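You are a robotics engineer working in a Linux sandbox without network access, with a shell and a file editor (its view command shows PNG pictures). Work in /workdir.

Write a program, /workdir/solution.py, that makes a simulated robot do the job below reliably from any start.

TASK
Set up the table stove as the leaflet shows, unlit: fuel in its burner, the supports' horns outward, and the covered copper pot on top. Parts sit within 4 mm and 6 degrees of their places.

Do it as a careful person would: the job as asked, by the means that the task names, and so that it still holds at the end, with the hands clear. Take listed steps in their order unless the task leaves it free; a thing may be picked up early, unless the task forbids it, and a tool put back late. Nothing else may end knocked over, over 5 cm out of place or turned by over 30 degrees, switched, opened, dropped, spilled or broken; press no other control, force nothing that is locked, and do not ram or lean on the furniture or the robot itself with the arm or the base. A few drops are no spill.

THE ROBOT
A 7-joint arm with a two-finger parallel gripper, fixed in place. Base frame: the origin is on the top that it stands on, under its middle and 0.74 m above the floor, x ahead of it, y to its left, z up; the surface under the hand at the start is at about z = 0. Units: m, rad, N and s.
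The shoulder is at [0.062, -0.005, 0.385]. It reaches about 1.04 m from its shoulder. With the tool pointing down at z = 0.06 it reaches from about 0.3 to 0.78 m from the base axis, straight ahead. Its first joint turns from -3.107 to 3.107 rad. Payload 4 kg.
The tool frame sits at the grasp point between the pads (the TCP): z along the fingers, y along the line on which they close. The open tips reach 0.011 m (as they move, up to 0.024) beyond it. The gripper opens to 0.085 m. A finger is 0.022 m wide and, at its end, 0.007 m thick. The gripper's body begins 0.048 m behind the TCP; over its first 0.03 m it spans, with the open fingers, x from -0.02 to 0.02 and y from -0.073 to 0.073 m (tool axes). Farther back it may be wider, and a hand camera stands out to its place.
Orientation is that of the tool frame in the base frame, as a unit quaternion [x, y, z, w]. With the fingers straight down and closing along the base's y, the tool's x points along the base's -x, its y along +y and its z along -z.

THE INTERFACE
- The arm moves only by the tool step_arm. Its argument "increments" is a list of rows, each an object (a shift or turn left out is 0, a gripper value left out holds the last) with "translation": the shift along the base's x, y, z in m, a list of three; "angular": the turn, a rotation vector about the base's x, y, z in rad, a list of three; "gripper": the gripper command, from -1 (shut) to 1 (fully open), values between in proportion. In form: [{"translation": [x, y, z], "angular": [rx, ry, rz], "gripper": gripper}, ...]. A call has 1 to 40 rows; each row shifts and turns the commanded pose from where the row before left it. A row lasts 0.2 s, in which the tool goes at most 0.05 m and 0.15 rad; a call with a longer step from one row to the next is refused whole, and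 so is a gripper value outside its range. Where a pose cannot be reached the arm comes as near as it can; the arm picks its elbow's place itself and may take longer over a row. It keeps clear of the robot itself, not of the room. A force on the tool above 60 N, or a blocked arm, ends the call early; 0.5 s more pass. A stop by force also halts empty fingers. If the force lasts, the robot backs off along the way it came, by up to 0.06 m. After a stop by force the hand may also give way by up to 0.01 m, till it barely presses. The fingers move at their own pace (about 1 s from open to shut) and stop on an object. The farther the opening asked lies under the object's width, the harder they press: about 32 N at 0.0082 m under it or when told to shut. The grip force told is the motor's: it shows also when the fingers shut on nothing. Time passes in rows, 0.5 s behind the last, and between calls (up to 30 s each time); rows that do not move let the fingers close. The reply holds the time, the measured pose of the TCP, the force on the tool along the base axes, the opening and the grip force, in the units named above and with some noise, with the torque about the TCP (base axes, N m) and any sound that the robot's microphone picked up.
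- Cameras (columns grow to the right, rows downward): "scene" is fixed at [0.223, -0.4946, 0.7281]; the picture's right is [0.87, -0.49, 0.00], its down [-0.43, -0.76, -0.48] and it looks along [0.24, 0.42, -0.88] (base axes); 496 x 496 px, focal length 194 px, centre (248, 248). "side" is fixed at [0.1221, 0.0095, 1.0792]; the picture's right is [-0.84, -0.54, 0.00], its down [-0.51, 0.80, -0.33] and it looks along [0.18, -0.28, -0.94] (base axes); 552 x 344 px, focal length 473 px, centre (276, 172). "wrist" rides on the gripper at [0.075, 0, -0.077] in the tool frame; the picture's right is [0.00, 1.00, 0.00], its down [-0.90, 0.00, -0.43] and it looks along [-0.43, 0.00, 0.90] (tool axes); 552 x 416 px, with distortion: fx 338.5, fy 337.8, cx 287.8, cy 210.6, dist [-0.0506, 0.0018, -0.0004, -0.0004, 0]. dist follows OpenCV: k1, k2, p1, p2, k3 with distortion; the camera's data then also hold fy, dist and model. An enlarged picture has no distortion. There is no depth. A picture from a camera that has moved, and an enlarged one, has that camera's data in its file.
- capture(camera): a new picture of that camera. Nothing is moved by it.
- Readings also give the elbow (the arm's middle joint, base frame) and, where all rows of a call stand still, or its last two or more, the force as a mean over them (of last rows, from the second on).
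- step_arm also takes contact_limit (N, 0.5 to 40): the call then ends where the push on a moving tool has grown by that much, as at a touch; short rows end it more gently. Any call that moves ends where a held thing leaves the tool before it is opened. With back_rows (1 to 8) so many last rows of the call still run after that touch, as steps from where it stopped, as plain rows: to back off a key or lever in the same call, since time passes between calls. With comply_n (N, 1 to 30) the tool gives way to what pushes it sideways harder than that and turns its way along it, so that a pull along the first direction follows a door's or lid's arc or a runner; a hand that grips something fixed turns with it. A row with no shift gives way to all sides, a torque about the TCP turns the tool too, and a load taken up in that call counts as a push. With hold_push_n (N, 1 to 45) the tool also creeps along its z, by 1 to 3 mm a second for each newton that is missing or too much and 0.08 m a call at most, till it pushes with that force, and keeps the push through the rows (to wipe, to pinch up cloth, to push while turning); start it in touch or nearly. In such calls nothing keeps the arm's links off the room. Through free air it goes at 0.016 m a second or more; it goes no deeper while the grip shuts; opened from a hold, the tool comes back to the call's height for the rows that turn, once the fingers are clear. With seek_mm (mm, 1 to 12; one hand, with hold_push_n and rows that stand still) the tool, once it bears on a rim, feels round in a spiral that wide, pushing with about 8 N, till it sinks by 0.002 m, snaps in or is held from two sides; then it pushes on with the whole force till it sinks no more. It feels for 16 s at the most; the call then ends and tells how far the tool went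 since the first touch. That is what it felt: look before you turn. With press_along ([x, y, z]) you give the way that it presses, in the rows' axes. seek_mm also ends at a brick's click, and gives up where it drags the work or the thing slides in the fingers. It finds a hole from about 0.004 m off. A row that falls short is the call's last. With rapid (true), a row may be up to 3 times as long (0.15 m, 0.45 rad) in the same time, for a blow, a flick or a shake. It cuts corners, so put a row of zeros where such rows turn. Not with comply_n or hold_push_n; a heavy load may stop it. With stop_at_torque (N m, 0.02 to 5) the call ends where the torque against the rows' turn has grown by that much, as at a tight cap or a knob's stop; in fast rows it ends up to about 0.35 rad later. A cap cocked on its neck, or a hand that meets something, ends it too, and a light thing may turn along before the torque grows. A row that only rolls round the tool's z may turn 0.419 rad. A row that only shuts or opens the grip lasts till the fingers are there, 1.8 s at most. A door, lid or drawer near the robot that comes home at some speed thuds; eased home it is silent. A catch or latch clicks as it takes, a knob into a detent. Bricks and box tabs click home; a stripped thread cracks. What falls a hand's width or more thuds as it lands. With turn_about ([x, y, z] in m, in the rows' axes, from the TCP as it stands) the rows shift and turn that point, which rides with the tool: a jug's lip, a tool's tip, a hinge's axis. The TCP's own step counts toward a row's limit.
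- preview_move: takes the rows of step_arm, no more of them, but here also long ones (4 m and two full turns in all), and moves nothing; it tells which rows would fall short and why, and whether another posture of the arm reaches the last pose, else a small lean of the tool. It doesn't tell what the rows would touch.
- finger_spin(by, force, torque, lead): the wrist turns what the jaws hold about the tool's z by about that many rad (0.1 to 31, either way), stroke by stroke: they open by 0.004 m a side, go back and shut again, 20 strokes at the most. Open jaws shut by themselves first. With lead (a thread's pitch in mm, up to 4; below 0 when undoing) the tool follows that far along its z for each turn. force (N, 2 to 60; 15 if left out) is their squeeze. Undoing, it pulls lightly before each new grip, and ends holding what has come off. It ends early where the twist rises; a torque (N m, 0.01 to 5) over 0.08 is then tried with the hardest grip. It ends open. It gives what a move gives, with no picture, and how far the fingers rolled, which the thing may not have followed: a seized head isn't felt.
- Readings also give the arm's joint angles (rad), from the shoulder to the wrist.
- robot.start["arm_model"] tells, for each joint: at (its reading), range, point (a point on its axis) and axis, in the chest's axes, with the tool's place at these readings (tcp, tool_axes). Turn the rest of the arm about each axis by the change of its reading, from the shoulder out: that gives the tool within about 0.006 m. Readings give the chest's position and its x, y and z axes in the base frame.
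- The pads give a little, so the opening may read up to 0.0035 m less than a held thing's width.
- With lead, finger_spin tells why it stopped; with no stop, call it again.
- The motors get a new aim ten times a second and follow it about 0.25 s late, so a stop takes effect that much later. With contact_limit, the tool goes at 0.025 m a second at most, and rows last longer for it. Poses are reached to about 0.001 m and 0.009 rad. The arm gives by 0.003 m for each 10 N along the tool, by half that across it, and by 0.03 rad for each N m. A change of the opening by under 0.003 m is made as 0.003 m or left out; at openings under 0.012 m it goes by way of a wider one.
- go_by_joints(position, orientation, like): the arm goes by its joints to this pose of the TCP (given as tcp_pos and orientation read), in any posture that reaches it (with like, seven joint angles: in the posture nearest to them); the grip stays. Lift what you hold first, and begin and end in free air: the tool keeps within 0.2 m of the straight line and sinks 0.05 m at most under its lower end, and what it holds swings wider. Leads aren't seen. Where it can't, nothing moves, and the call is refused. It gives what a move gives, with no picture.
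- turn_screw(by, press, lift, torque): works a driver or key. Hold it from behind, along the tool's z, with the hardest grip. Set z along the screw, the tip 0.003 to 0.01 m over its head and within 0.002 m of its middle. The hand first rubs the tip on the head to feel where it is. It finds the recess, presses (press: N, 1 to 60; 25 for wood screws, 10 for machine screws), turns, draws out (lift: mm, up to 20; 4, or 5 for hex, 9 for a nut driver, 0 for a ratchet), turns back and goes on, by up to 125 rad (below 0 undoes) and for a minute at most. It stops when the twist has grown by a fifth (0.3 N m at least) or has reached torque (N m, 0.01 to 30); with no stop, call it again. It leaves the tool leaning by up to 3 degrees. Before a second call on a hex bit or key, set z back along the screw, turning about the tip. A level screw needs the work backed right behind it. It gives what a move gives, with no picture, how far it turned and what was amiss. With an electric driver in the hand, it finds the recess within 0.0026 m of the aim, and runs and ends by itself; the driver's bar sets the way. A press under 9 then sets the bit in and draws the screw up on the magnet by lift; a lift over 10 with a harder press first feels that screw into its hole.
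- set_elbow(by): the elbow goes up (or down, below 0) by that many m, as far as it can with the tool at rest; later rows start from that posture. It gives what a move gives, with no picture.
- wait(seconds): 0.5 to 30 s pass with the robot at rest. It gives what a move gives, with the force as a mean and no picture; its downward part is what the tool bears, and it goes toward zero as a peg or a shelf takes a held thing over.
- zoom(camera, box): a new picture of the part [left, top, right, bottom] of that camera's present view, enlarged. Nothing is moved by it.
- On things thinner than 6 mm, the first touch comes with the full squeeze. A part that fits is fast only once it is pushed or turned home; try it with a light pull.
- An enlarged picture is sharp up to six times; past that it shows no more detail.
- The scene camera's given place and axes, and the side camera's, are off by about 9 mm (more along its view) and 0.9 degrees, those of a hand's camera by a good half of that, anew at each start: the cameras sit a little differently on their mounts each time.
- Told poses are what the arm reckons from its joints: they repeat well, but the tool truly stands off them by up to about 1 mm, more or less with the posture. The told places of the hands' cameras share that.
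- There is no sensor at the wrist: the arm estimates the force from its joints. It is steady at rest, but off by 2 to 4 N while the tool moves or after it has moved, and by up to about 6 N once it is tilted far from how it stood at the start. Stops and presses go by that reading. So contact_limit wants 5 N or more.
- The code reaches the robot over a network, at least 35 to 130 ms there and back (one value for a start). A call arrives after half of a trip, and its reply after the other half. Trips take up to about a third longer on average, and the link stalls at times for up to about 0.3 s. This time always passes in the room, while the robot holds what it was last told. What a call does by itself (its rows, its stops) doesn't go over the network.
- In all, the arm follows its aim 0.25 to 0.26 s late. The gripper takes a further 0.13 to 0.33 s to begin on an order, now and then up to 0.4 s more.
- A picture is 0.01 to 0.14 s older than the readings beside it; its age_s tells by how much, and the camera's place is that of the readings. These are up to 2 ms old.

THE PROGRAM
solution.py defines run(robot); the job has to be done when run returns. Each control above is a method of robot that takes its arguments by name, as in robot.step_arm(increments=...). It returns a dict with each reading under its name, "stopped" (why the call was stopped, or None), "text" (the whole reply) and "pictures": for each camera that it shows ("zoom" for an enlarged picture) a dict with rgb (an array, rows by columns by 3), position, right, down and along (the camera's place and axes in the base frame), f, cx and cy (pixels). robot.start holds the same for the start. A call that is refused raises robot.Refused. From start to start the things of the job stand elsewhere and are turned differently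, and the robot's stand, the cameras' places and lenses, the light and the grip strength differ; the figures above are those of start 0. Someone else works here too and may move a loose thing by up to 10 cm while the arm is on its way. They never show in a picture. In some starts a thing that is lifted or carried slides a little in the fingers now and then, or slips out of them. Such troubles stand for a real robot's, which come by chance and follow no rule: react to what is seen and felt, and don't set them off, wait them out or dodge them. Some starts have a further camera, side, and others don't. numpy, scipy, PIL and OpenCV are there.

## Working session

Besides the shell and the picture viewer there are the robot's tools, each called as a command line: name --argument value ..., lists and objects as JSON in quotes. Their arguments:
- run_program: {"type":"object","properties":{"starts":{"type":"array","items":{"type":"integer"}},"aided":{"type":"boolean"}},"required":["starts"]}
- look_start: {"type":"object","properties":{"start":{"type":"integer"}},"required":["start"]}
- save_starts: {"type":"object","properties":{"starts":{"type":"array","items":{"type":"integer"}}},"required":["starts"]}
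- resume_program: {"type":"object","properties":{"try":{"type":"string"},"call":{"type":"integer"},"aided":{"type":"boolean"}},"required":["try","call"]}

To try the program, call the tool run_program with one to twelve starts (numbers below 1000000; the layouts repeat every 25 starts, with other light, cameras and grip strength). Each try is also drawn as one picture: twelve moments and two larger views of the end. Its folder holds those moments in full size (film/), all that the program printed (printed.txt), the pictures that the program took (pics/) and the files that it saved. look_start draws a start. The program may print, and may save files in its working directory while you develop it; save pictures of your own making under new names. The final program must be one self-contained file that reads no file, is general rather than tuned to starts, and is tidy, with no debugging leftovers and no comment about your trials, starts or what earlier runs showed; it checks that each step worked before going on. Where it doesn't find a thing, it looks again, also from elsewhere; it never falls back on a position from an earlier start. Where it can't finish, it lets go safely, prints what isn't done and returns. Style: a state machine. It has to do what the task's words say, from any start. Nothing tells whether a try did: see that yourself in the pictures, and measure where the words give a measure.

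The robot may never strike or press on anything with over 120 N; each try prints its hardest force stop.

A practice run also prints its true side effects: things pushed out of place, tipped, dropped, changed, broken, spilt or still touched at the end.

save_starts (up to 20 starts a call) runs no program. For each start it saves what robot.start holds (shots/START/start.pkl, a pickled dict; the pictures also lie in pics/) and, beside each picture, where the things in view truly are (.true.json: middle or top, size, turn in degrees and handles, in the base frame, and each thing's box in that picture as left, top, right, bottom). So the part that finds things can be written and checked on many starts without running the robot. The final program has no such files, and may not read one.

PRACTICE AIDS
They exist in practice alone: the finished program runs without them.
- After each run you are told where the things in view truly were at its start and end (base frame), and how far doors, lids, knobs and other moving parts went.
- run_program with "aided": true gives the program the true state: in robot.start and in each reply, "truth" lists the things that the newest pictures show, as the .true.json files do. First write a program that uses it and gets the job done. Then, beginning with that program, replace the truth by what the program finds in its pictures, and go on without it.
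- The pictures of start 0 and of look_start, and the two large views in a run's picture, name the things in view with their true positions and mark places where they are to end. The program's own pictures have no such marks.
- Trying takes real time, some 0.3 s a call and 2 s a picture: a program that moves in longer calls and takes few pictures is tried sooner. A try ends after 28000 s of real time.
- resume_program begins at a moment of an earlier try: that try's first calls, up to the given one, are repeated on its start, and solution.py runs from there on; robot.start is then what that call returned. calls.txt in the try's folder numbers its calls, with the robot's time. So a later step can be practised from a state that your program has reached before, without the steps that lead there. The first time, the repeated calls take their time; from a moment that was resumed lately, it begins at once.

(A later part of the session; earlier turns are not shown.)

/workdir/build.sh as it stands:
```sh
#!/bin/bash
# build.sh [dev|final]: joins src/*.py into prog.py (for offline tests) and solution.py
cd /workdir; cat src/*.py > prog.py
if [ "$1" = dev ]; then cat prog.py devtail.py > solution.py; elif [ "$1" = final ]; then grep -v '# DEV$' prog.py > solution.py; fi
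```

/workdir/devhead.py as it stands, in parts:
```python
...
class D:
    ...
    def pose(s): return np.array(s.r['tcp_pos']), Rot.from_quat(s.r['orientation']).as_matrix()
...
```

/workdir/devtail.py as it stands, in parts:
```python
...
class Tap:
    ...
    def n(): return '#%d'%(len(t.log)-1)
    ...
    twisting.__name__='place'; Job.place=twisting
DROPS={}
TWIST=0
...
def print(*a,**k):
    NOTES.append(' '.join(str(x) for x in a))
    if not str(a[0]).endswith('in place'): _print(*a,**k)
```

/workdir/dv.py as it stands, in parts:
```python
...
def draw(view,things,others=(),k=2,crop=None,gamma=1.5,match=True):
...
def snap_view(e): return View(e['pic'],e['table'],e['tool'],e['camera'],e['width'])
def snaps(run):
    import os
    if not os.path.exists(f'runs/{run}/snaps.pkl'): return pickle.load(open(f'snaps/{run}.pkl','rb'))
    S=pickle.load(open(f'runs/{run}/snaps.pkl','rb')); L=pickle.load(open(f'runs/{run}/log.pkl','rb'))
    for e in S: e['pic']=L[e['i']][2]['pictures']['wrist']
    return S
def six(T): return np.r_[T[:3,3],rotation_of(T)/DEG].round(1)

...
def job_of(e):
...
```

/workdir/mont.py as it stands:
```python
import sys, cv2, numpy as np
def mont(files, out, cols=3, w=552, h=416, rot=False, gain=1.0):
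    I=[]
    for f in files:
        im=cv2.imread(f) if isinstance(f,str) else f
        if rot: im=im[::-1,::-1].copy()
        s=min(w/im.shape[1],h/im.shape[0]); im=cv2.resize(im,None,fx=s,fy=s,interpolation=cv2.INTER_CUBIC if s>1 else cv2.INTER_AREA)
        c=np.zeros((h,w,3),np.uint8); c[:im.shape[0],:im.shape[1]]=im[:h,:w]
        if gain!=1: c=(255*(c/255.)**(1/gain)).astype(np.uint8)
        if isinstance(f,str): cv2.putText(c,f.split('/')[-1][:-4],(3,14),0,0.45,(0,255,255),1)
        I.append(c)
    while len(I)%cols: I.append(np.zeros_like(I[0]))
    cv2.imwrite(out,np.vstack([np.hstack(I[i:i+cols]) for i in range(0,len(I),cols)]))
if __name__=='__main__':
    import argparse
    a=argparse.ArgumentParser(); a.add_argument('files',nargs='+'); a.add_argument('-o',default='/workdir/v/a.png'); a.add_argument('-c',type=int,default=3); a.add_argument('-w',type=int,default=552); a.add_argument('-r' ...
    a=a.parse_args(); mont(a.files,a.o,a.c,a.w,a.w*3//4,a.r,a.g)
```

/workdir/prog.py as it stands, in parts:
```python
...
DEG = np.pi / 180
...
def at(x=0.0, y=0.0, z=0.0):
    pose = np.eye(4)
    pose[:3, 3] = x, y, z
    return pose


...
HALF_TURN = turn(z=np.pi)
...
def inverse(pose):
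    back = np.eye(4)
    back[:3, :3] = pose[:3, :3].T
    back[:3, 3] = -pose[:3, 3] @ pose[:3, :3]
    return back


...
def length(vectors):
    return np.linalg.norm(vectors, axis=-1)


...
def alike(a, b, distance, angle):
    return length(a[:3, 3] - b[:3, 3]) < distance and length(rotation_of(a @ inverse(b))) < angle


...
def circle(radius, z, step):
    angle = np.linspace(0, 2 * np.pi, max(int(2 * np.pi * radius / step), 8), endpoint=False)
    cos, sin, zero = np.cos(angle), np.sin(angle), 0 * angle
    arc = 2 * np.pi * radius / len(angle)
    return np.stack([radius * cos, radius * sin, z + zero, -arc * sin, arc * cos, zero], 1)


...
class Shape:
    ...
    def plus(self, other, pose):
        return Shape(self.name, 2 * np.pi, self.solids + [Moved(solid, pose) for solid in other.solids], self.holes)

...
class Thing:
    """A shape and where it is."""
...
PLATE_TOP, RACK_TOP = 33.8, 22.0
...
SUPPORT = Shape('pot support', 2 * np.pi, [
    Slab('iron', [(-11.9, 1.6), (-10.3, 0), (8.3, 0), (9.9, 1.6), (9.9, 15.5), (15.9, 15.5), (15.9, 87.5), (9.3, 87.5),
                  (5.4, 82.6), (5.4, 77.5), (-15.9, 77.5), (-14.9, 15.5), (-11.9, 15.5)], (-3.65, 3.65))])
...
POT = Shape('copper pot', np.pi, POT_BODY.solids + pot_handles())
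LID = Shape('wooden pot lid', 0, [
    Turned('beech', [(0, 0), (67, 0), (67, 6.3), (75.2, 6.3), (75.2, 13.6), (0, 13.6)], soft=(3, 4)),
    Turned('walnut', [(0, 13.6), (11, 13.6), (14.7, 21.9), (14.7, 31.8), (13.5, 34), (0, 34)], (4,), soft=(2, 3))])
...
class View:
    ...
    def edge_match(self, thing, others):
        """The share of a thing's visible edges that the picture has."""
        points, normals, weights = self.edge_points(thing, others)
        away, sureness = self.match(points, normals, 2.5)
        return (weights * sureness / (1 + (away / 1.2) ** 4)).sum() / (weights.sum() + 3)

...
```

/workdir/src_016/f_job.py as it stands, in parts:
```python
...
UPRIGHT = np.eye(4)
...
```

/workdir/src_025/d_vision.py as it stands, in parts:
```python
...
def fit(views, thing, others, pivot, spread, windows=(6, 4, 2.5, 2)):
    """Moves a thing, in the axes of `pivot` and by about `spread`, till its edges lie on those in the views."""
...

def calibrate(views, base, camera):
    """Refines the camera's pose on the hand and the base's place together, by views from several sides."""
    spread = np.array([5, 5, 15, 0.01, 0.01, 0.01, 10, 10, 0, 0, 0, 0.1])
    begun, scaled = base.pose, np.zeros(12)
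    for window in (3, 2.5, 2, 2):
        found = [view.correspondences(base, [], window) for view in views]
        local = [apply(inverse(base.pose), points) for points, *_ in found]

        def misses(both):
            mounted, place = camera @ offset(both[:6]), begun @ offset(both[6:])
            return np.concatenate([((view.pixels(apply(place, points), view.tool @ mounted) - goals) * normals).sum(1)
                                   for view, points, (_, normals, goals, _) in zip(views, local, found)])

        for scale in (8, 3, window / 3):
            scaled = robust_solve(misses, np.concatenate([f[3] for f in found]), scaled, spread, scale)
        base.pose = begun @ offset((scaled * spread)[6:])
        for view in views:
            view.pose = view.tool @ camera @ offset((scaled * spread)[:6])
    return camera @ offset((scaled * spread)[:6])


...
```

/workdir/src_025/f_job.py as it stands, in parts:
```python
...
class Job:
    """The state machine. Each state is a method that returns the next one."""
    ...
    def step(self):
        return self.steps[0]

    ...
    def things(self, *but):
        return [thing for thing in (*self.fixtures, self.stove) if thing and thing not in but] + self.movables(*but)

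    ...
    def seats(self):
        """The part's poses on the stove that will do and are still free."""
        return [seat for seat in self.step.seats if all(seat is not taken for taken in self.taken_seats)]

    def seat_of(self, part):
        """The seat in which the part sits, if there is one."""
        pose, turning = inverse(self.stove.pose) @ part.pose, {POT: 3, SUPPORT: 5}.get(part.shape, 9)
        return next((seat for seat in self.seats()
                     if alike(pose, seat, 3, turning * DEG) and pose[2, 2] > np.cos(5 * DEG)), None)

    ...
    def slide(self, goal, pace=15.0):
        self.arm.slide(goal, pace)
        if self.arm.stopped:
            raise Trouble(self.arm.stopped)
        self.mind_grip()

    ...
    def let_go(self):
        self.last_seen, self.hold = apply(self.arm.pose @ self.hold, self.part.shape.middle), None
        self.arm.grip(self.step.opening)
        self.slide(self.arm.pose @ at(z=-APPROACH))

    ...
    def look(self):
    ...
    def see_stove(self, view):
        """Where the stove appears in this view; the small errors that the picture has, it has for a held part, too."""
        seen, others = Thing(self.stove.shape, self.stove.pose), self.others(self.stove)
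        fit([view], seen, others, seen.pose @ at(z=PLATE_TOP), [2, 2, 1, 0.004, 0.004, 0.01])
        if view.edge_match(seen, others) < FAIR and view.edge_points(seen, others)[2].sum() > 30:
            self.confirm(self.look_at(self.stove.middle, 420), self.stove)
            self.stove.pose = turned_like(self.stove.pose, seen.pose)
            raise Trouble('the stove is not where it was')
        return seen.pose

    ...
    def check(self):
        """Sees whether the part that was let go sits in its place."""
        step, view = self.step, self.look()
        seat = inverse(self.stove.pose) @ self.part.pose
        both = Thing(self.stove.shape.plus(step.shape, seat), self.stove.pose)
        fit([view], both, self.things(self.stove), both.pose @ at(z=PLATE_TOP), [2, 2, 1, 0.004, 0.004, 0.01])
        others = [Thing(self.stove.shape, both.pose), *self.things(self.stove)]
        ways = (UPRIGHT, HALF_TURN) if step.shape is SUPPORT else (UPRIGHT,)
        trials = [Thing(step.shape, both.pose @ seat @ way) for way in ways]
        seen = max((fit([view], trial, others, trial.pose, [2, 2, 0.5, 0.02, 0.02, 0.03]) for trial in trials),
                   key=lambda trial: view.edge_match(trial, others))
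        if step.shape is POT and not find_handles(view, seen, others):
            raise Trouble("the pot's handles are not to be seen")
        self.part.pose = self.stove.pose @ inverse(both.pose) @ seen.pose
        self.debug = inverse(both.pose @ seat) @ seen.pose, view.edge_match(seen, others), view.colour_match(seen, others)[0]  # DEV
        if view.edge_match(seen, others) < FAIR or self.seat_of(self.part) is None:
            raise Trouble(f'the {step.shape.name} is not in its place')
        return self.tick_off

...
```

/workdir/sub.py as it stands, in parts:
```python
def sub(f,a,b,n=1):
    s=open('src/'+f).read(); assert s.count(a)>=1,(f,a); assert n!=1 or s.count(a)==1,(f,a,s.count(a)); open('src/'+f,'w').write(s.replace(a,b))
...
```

```bash
cd /workdir && python - <<'E'
from sub import *
f='f_job.py'
sub('d_vision.py','''def calibrate(views, base, camera):''','''def fit_stove(view, shape, pose, others):
    return fit([view], Thing(shape, pose), others, pose @ at(z=PLATE_TOP), [2, 2, 1, 0.004, 0.004, 0.01])


def calibrate(views, base, camera):''')
sub(f,'''        seen, others = Thing(self.stove.shape, self.stove.pose), self.others(self.stove)
        fit([view], seen, others, seen.pose @ at(z=PLATE_TOP), [2, 2, 1, 0.004, 0.004, 0.01])
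''','''        others = self.others(self.stove)
        seen = fit_stove(view, self.stove.shape, self.stove.pose, others)
''')
sub(f,'''        step, view = self.step, self.look()
        seat = inverse(self.stove.pose) @ self.part.pose
        both = Thing(self.stove.shape.plus(step.shape, seat), self.stove.pose)
        fit([view], both, self.things(self.stove), both.pose @ at(z=PLATE_TOP), [2, 2, 1, 0.004, 0.004, 0.01])
        others = [Thing(self.stove.shape, both.pose), *self.things(self.stove)]
''','''        step, view, around = self.step, self.look(), self.things(self.stove)
        seat = inverse(self.stove.pose) @ self.part.pose
        both = fit_stove(view, self.stove.shape.plus(step.shape, seat), self.stove.pose, around)
        others = [Thing(self.stove.shape, both.pose), *around]
''')
sub(f,'''        self.part.pose = self.stove.pose @ inverse(both.pose) @ seen.pose
        self.debug = inverse(both.pose @ seat) @ seen.pose,''','''        under = fit_stove(view, self.stove.shape, self.stove.pose, [seen, *around])
        self.part.pose = self.stove.pose @ inverse(under.pose) @ seen.pose
        self.debug = inverse(under.pose @ seat) @ seen.pose,''')
sub(f,'''        pose, turning = inverse(self.stove.pose) @ part.pose, {POT: 3, SUPPORT: 5}.get(part.shape, 9)
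        return next((seat for seat in self.seats()
                     if alike(pose, seat, 3, turning * DEG) and pose[2, 2] > np.cos(5 * DEG)), None)''','''        pose = inverse(self.stove.pose) @ part.pose
        distance, angle = {SUPPORT: (3, 5), POT: (3, 3), LID: (2.7, 9)}.get(part.shape, (3, 9))
        return next((seat for seat in self.seats()
                     if alike(pose, seat, distance, angle * DEG) and pose[2, 2] > np.cos(5 * DEG)), None)''')
s=open('devtail.py').read()
s=s.replace("DROPS={}","""    let_go=Job.let_go; once2=[1]
    def askew(s):
        if ASKEW and s.step.shape is LID and once2:
            once2.pop(); a=rng.uniform(0,6.3); s.arm.slide(at(z=1)@s.arm.pose); s.arm.slide(at(ASKEW*np.cos(a),ASKEW*np.sin(a),-1)@s.arm.pose,pace=1); print(n(),'PRACTICE ASKEW')
        return let_go(s)
    Job.let_go=askew
ASKEW=4
DROPS={}""")
open('devtail.py','w').write(s)
E
./build.sh dev; python -c "import solution"; grep -nE '^.{121,}$' src/*.py | grep -v '# DEV$'
```

```text
(no output)
```

run_program --starts '[535,537,539,547]'

```text
start 535: the program ran to its end; ended at 492 s after 300 calls; force stops 0; side effects: none; picture: runs/027_start535/film.png
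truly, at the start (base frame, m): stove base middle [0.3, -0.434, 0.021], turned -89.0 degrees; fuel cup middle [0.116, -0.383, 0.012], turned 12.0 degrees; fuel block middle [0.246, -0.291, 0.014], turned -53.0 degrees; flame spreader middle [0.36, -0.264, 0.026], turned 25.0 degrees; pot support middle [0.135, -0.551, 0.05], turned -6.0 degrees; pot support middle [0.131, -0.592, 0.05], turned -6.0 degrees; pot support middle [0.127, -0.634, 0.05], turned -6.0 degrees; pot support middle [0.123, -0.676, 0.05], turned -6.0 degrees; trivet ring middle [0.127, -0.227, 0.007], turned -83.0 degrees; copper pot middle [0.324, -0.664, 0.028], turned -98.0 degrees; wooden pot lid middle [0.359, -0.031, 0.017], turned -89.0 degrees; leaflet middle [0.574, -0.46, 0.133], turned -90.0 degrees; support holder middle [0.128, -0.613, 0.011], turned -96.0 degrees
truly, at the end (base frame, m): stove base middle [0.3, -0.434, 0.021], turned -89.0 degrees; fuel cup middle [0.3, -0.434, 0.046], turned 13.0 degrees; fuel block middle [0.3, -0.435, 0.057], turned -82.0 degrees; flame spreader middle [0.3, -0.433, 0.06], turned -4.0 degrees; pot support middle [0.365, -0.432, 0.062], turned 0.0 degrees; pot support middle [0.299, -0.368, 0.062], turned 91.0 degrees; pot support middle [0.3, -0.499, 0.062], turned -89.0 degrees; pot support middle [0.234, -0.435, 0.062], turned -180.0 degrees; trivet ring middle [0.3, -0.435, 0.103], turned -8.0 degrees; copper pot middle [0.299, -0.435, 0.129], turned -91.0 degrees; wooden pot lid middle [0.301, -0.433, 0.167], turned -88.0 degrees; leaflet middle [0.574, -0.46, 0.133], turned -90.0 degrees; support holder middle [0.128, -0.612, 0.011], turned -96.0 degrees
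camera [2.1, -0.9, -5.8, 0.4, -0.1, 0.1] found 7
#140 step_arm stopped: stopped in row 4: the held thing left the tool; the commanded pose is now the measured one 0.0
pick: stopped in row 4: the held thing left the tool; the commanded pose is now the measured one
#152 found ['0.69 126 -633 50 up 0.00 0.00 1.00']
place: the pot support has shifted in the fingers
#265 PRACTICE ASKEW
check: the wooden pot lid is not in its place
#278 found ['0.76 300 -436 167 up 0.00 0.00 1.00']
The stove is set up.
calls 301 t 491.4 wall 588

start 537: the program ran to its end; ended at 440 s after 286 calls; force stops 0; side effects: none; picture: runs/027_start537/film.png
truly, at the start (base frame, m): stove base middle [0.408, 0.153, 0.021], turned 103.0 degrees; fuel cup middle [0.295, 0.351, 0.012], turned 142.0 degrees; fuel block middle [0.418, 0.338, 0.014], turned -120.0 degrees; flame spreader middle [0.462, 0.42, 0.026], turned 100.0 degrees; pot support middle [0.688, 0.156, 0.05], turned 115.0 degrees; pot support middle [0.726, 0.173, 0.05], turned 115.0 degrees; pot support middle [0.764, 0.191, 0.05], turned 115.0 degrees; pot support middle [0.802, 0.208, 0.05], turned 115.0 degrees; trivet ring middle [0.163, 0.277, 0.007], turned -4.0 degrees; copper pot middle [0.733, 0.363, 0.028], turned -13.0 degrees; wooden pot lid middle [0.119, 0.471, 0.017], turned 114.0 degrees; leaflet middle [0.51, 0.573, 0.133], turned 0.0 degrees
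truly, at the end (base frame, m): stove base middle [0.408, 0.153, 0.021], turned 103.0 degrees; fuel cup middle [0.408, 0.154, 0.046], turned 125.0 degrees; fuel block middle [0.408, 0.153, 0.057], turned -153.0 degrees; flame spreader middle [0.408, 0.153, 0.06], turned 68.0 degrees; pot support middle [0.394, 0.217, 0.062], turned 103.0 degrees; pot support middle [0.473, 0.167, 0.062], turned 13.0 degrees; pot support middle [0.422, 0.089, 0.062], turned -77.0 degrees; pot support middle [0.344, 0.138, 0.062], turned -168.0 degrees; trivet ring middle [0.409, 0.153, 0.103], turned -39.0 degrees; copper pot middle [0.41, 0.154, 0.129], turned -167.0 degrees; wooden pot lid middle [0.408, 0.153, 0.167], turned 26.0 degrees
camera [1.9, -0.4, -6.6, 0.1, 0.2, 0.4] found 7
#254 PRACTICE ASKEW
check: the wooden pot lid is not in its place
#266 found ['0.72 411 154 167 up 0.00 0.00 1.00']
The stove is set up.
calls 287 t 440.1 wall 526

start 539: the program ran to its end; ended at 441 s after 274 calls; force stops 0; side effects: none; picture: runs/027_start539/film.png
truly, at the start (base frame, m): stove base middle [0.034, -0.479, 0.021], turned 137.0 degrees; fuel cup middle [0.279, -0.51, 0.012], turned -77.0 degrees; fuel block middle [0.232, -0.417, 0.014], turned -43.0 degrees; flame spreader middle [0.203, -0.607, 0.026], turned 151.0 degrees; pot support middle [0.106, -0.335, 0.05], turned -143.0 degrees; pot support middle [0.081, -0.301, 0.05], turned -143.0 degrees; pot support middle [0.055, -0.268, 0.05], turned -143.0 degrees; pot support middle [0.03, -0.235, 0.05], turned -143.0 degrees; trivet ring middle [0.376, -0.589, 0.007], turned 135.0 degrees; copper pot middle [-0.176, -0.348, 0.028], turned 135.0 degrees; wooden pot lid middle [0.305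, -0.817, 0.017], turned 125.0 degrees; leaflet middle [-0.177, -0.619, 0.133], turned 137.0 degrees; support holder middle [0.069, -0.284, 0.011], turned 127.0 degrees
truly, at the end (base frame, m): stove base middle [0.034, -0.479, 0.021], turned 137.0 degrees; fuel cup middle [0.034, -0.479, 0.046], turned -119.0 degrees; fuel block middle [0.035, -0.479, 0.057], turned -56.0 degrees; flame spreader middle [0.034, -0.479, 0.06], turned 116.0 degrees; pot support middle [0.079, -0.431, 0.062], turned 47.0 degrees; pot support middle [0.082, -0.524, 0.062], turned -43.0 degrees; pot support middle [-0.011, -0.526, 0.062], turned -133.0 degrees; pot support middle [-0.014, -0.434, 0.062], turned 137.0 degrees; trivet ring middle [0.034, -0.48, 0.103], turned 77.0 degrees; copper pot middle [0.036, -0.479, 0.129], turned 137.0 degrees; wooden pot lid middle [0.037, -0.478, 0.167], turned 142.0 degrees; leaflet middle [-0.177, -0.619, 0.133], turned 137.0 degrees; support holder middle [0.069, -0.284, 0.011], turned 127.0 degrees
camera [1.1, 1.7, 6.9, -0.1, -0.6, 0.2] found 7
#72 go_by_joints stopped: the held thing left the tool; the commanded pose is now the measured one 0.0473
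place: the flame spreader has slipped
#82 found ['0.90 213 -633 26 up 0.00 0.00 1.00']
#270 PRACTICE ASKEW
The stove is set up.
calls 275 t 441.1 wall 531

start 547: the program ran to its end; ended at 389 s after 258 calls; force stops 0; side effects: none; picture: runs/027_start547/film.png
truly, at the start (base frame, m): stove base middle [0.596, -0.126, 0.021], turned -44.0 degrees; fuel cup middle [0.339, -0.196, 0.012], turned -148.0 degrees; fuel block middle [0.455, -0.252, 0.014], turned 113.0 degrees; flame spreader middle [0.479, 0.037, 0.026], turned 179.0 degrees; pot support middle [0.58, -0.34, 0.05], turned 52.0 degrees; pot support middle [0.613, -0.365, 0.05], turned 52.0 degrees; pot support middle [0.646, -0.391, 0.05], turned 52.0 degrees; pot support middle [0.679, -0.417, 0.05], turned 52.0 degrees; trivet ring middle [0.288, 0.107, 0.007], turned -34.0 degrees; copper pot middle [0.812, -0.312, 0.028], turned -29.0 degrees; wooden pot lid middle [0.492, 0.286, 0.017], turned -46.0 degrees; leaflet middle [0.766, 0.045, 0.133], turned -45.0 degrees
truly, at the end (base frame, m): stove base middle [0.596, -0.126, 0.021], turned -44.0 degrees; fuel cup middle [0.597, -0.125, 0.046], turned -176.0 degrees; fuel block middle [0.596, -0.125, 0.057], turned 144.0 degrees; flame spreader middle [0.597, -0.126, 0.06], turned -165.0 degrees; pot support middle [0.641, -0.078, 0.062], turned 47.0 degrees; pot support middle [0.548, -0.08, 0.062], turned 137.0 degrees; pot support middle [0.644, -0.171, 0.062], turned -44.0 degrees; pot support middle [0.55, -0.173, 0.062], turned -133.0 degrees; trivet ring middle [0.596, -0.125, 0.103], turned 11.0 degrees; copper pot middle [0.595, -0.126, 0.129], turned -44.0 degrees; wooden pot lid middle [0.594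, -0.125, 0.167], turned -120.0 degrees; leaflet middle [0.766, 0.045, 0.133], turned -45.0 degrees; support holder middle [0.629, -0.379, 0.011], turned -38.0 degrees
camera [-2.3, -1.5, 5.3, -0.6, 0.0, 0.5] found 7
#254 PRACTICE ASKEW
The stove is set up.
calls 259 t 388.6 wall 490
```

```bash
cd /workdir && for s in 535 537 539 547; do echo $s; grep check runs/027_start$s/notes.txt | tail -4 | cut -c1-70; done
```

```text
535
#243 check [-0.1, 0.4, -0.5, 0.0, 0.1, -1.1] [0.95 0.88]
#268 check [1.4, -2.5, 0.1, -0.1, 0.1, -0.1] [0.85 0.93]
check: the wooden pot lid is not in its place
#299 check [0.8, -0.2, 0.7, -0.2, 0.0, -0.0] [0.9  0.89]
537
#233 check [0.1, 0.0, -0.7, -0.2, 0.1, 0.3] [0.92 0.84]
#257 check [-1.7, 2.5, 0.3, 0.7, 0.5, 0.0] [0.79 0.92]
check: the wooden pot lid is not in its place
#285 check [-0.0, -0.5, 1.1, -0.1, -0.1, -0.0] [0.92 0.96]
539
#204 check [-0.3, -0.4, -0.2, -0.4, -0.2, 0.4] [0.91 0.58]
#227 check [0.5, -0.8, -0.0, -0.4, -0.2, 0.0] [0.89 0.79]
#248 check [-0.6, 0.4, -0.2, -0.1, 0.0, 1.0] [0.93 0.68]
#273 check [1.1, 1.2, 0.6, -0.3, -0.0, -0.3] [0.65 0.92]
547
#184 check [-0.1, -0.4, -0.0, 0.1, 0.2, 0.4] [0.76 0.61]
#207 check [0.1, 0.2, 0.3, -0.0, -0.6, -0.0] [0.9  0.84]
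#230 check [-0.0, 0.2, -1.1, -0.1, -0.2, 0.1] [0.94 0.87]
#257 check [-0.7, -2.2, 0.6, 0.3, 0.2, 0.1] [0.85 0.87]
```

```bash
cd /workdir && cat > t_539.py <<'E'
from dv import *
I=[]
for e in snaps('027_start539'):
    if e['state']!='check' or e['i']<240: continue
    j=job_of(e); v=snap_view(e); shape=j.step.shape; stove=j.stove; rest=j.things(stove)
    seat=inverse(stove.pose)@e['part']
    both=fit_stove(v,stove.shape.plus(shape,seat),stove.pose,rest); oth=[Thing(stove.shape,both.pose),*rest]
    seen=fit([v],Thing(shape,both.pose@seat),oth,both.pose@seat,[2,2,.5,.02,.02,.03])
    under=fit_stove(v,stove.shape,stove.pose,[seen,*rest])
    print(shape.name,seen.middle,stove.pose[:3,3],six(inverse(stove.pose)@under.pose),(seen.pose-under.pose@seat)[:3,3],v.edge_match(seen,oth))
    for s in circle(2,0,2*np.pi/3/2*1.0)[::2,:3]:
        t=fit([v],Thing(shape,at(*s)@seen.pose),oth,seen.pose,[2,2,.5,.02,.02,.03],(3,2,2)); print('   ',t.middle,round(v.edge_match(t,oth),2))
    I.append(draw(v,[seen,under],[],k=2,crop=15))
mont(I,'v/a.png',2,800,700)
E
rm -f v/a.png; ./build.sh; python t_539.py
```

```text
copper pot [  33.54 -479.63  128.81] [  33.91 -478.52    0.  ] [ 0.5 -0.2  0.  -0.   0.1 -0. ] [ 0.15 -0.64 -0.2 ] 0.9627409109074117
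    [  33.54 -479.65  128.84] 0.96
    [  33.53 -479.63  128.82] 0.95
    [  33.53 -479.63  128.82] 0.96
    [  33.53 -479.65  128.84] 0.96
    [  33.36 -479.82  128.72] 0.87
    [  33.54 -479.65  128.85] 0.96
wooden pot lid [  34.31 -477.53  167.64] [  33.91 -478.52    0.  ] [ 0.9  0.3  0.   0.  -0.1  0.1] [0.67 1.49 0.63] 0.6522123034229149
    [  35.46 -477.63  167.21] 0.79
    [  35.04 -477.01  167.42] 0.7
    [  34.   -475.98  167.54] 0.59
    [  32.99 -477.55  167.61] 0.58
    [  33.83 -478.12  167.64] 0.59
    [  35.71 -477.86  167.19] 0.81
```

View /workdir/v/a.png

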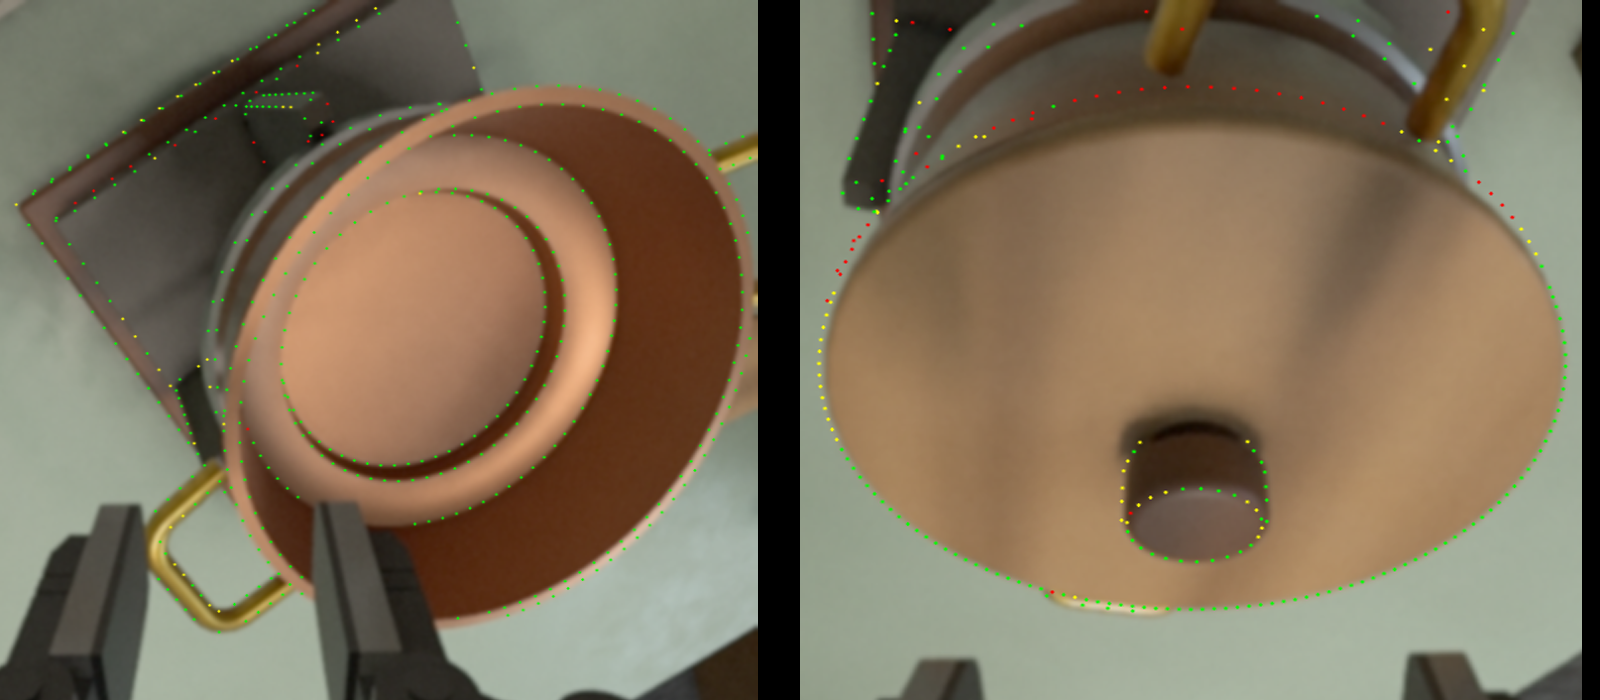

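```bash
cd /workdir && python - <<'E'
from sub import *
f='f_job.py'
sub(f,'''        ways = (UPRIGHT, HALF_TURN) if step.shape is SUPPORT else (UPRIGHT,)
        trials = [Thing(step.shape, both.pose @ seat @ way) for way in ways]
''','''        amiss = [HALF_TURN] if step.shape is SUPPORT else [at(*shift) for shift in circle(3, 0, 2)[:, :3]]
        trials = [Thing(step.shape, both.pose @ seat @ way) for way in (UPRIGHT, *amiss)]
''')
E
./build.sh; cat > t_chk3.py <<'E'
from dv import *
import glob,os,collections
from multiprocessing import Pool
def one(run):
    out=[]
    for e in snaps(run):
        if e['state']!='check' or e['step']=='pot support': continue
        j=job_of(e); v=snap_view(e); j.look=lambda:v; j.part=Thing(j.step.shape,e['part'])
        try: j.check(); ok=True
        except Trouble: ok=False
        out.append((run,e['i'],j.step.shape.name,(j.part.pose-j.stove.pose@j.seats()[0])[:3,3],ok,j.debug[1]))
    return out
if __name__=='__main__':
    runs=[os.path.basename(r) for r in sorted(glob.glob('runs/019*')+glob.glob('runs/02[137]*')) if '021_start333' not in r]
    R=sum(Pool(2).map(one,runs),[]); by=collections.defaultdict(list)
    for r in R:
        if r[0][:3]!='027': by[r[2]].append(length(r[3]))
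        if not r[4] or length(r[3])>2.2 or r[0]=='027_start539' and 'lid' in r[2]: print(*r[:5],round(r[5],2))
    for k,q in by.items(): print('%-15s'%k,len(q),'median %.2f max %.2f'%(np.median(q),np.max(q)))
E
time python t_chk3.py
```

```text
019_start320 226 copper pot [ 1.51  0.39 -0.78] False 0.94
019_start321 254 wooden pot lid [ 1.69 -1.2   0.88] True 0.89
023_start401 254 wooden pot lid [-0.55 -2.17  0.91] True 0.87
027_start535 268 wooden pot lid [ 1.83 -3.    0.68] False 0.9
027_start537 257 wooden pot lid [2.91 1.6  0.75] False 0.93
027_start539 273 wooden pot lid [2.22 0.92 0.54] True 0.8
027_start547 257 wooden pot lid [-2.33  0.06  0.66] True 0.86
fuel cup        35 median 0.56 max 1.28
fuel block      35 median 0.62 max 1.24
flame spreader  35 median 0.69 max 1.25
trivet ring     35 median 0.85 max 1.91
copper pot      35 median 1.18 max 1.86
wooden pot lid  35 median 1.11 max 2.42
real	2m56.836s
user	5m31.609s
sys	0m9.496s
```

```bash
cd /workdir && grep -A2 "^#226 check" runs/019_start320/notes.txt | cut -c1-110; sed -i 's/^ASKEW=4/ASKEW=0/' devtail.py; ./build.sh final; python -c "import solution"; grep -c "" solution.py; grep -nE '^.{121,}$|debug|DEV|PRACTICE|pickle' solution.py; grep -n "#" solution.py | grep -v -- "-----" | cut -c1-150; sed -n '/    def check(self)/,/return self.tick_off/p' solution.py
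```

```text
#226 check [-0.1, -0.0, -0.1, -0.1, 0.1, -3.8] [0.94 0.88]
copper pot: in place
#237 hold [0.2, 0.1, -0.2, 0.0, -0.0, -0.0] q 0.87 w 30.0 kept 0.82 slid 0.87
1890
355:# The table's corners, and the walls behind it and at its end, as seen from the leaflet.
378:CAMERA_LEAN = 25  # degrees, toward the fingers
536:# Each material's shades as (middle, spread) of log(red / green), log(blue / green) and log(green), less the table's.
549:# How well a thing matches a picture.
1080:    seats: list            # its poses on the stove that will do
1081:    entry: float           # how far above its seat it begins to go in
1082:    caught: float          # how far above its seat it is surely in
1083:    play: float            # how far off the middle it may be held as it goes in
1084:    width: float           # between the pads, holding it
1085:    opening: float         # between the pads, before and after
1086:    pinch: float           # the height of the middle of the grip
1087:    tips: float            # the least height of the finger tips
1088:    wall: float = 0.0      # the radius of the wall that it is held by, if it is
1089:    flare: float = 0.0     # how far that wall leans out
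1113:NUDGES = 0, 0, 2.2, -2.2, 4.5, -4.5  # along the pads, from try to try
1280:GRAVE, PATIENCE = 6, 20  # the weight of a grave setback, and of all that are borne in one step
1483:        if quality < CLEAR:  # it may have caught on the wrong edge of a rim
    def check(self):
        """Sees whether the part that was let go sits in its place."""
        step, view, around = self.step, self.look(), self.things(self.stove)
        seat = inverse(self.stove.pose) @ self.part.pose
        both = fit_stove(view, self.stove.shape.plus(step.shape, seat), self.stove.pose, around)
        others = [Thing(self.stove.shape, both.pose), *around]
        amiss = [HALF_TURN] if step.shape is SUPPORT else [at(*shift) for shift in circle(3, 0, 2)[:, :3]]
        trials = [Thing(step.shape, both.pose @ seat @ way) for way in (UPRIGHT, *amiss)]
        seen = max((fit([view], trial, others, trial.pose, [2, 2, 0.5, 0.02, 0.02, 0.03]) for trial in trials),
                   key=lambda trial: view.edge_match(trial, others))
        if step.shape is POT and not find_handles(view, seen, others):
            raise Trouble("the pot's handles are not to be seen")
        under = fit_stove(view, self.stove.shape, self.stove.pose, [seen, *around])
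        self.part.pose = self.stove.pose @ inverse(under.pose) @ seen.pose
        if view.edge_match(seen, others) < FAIR or self.seat_of(self.part) is None:
            raise Trouble(f'the {step.shape.name} is not in its place')
        return self.tick_off
```

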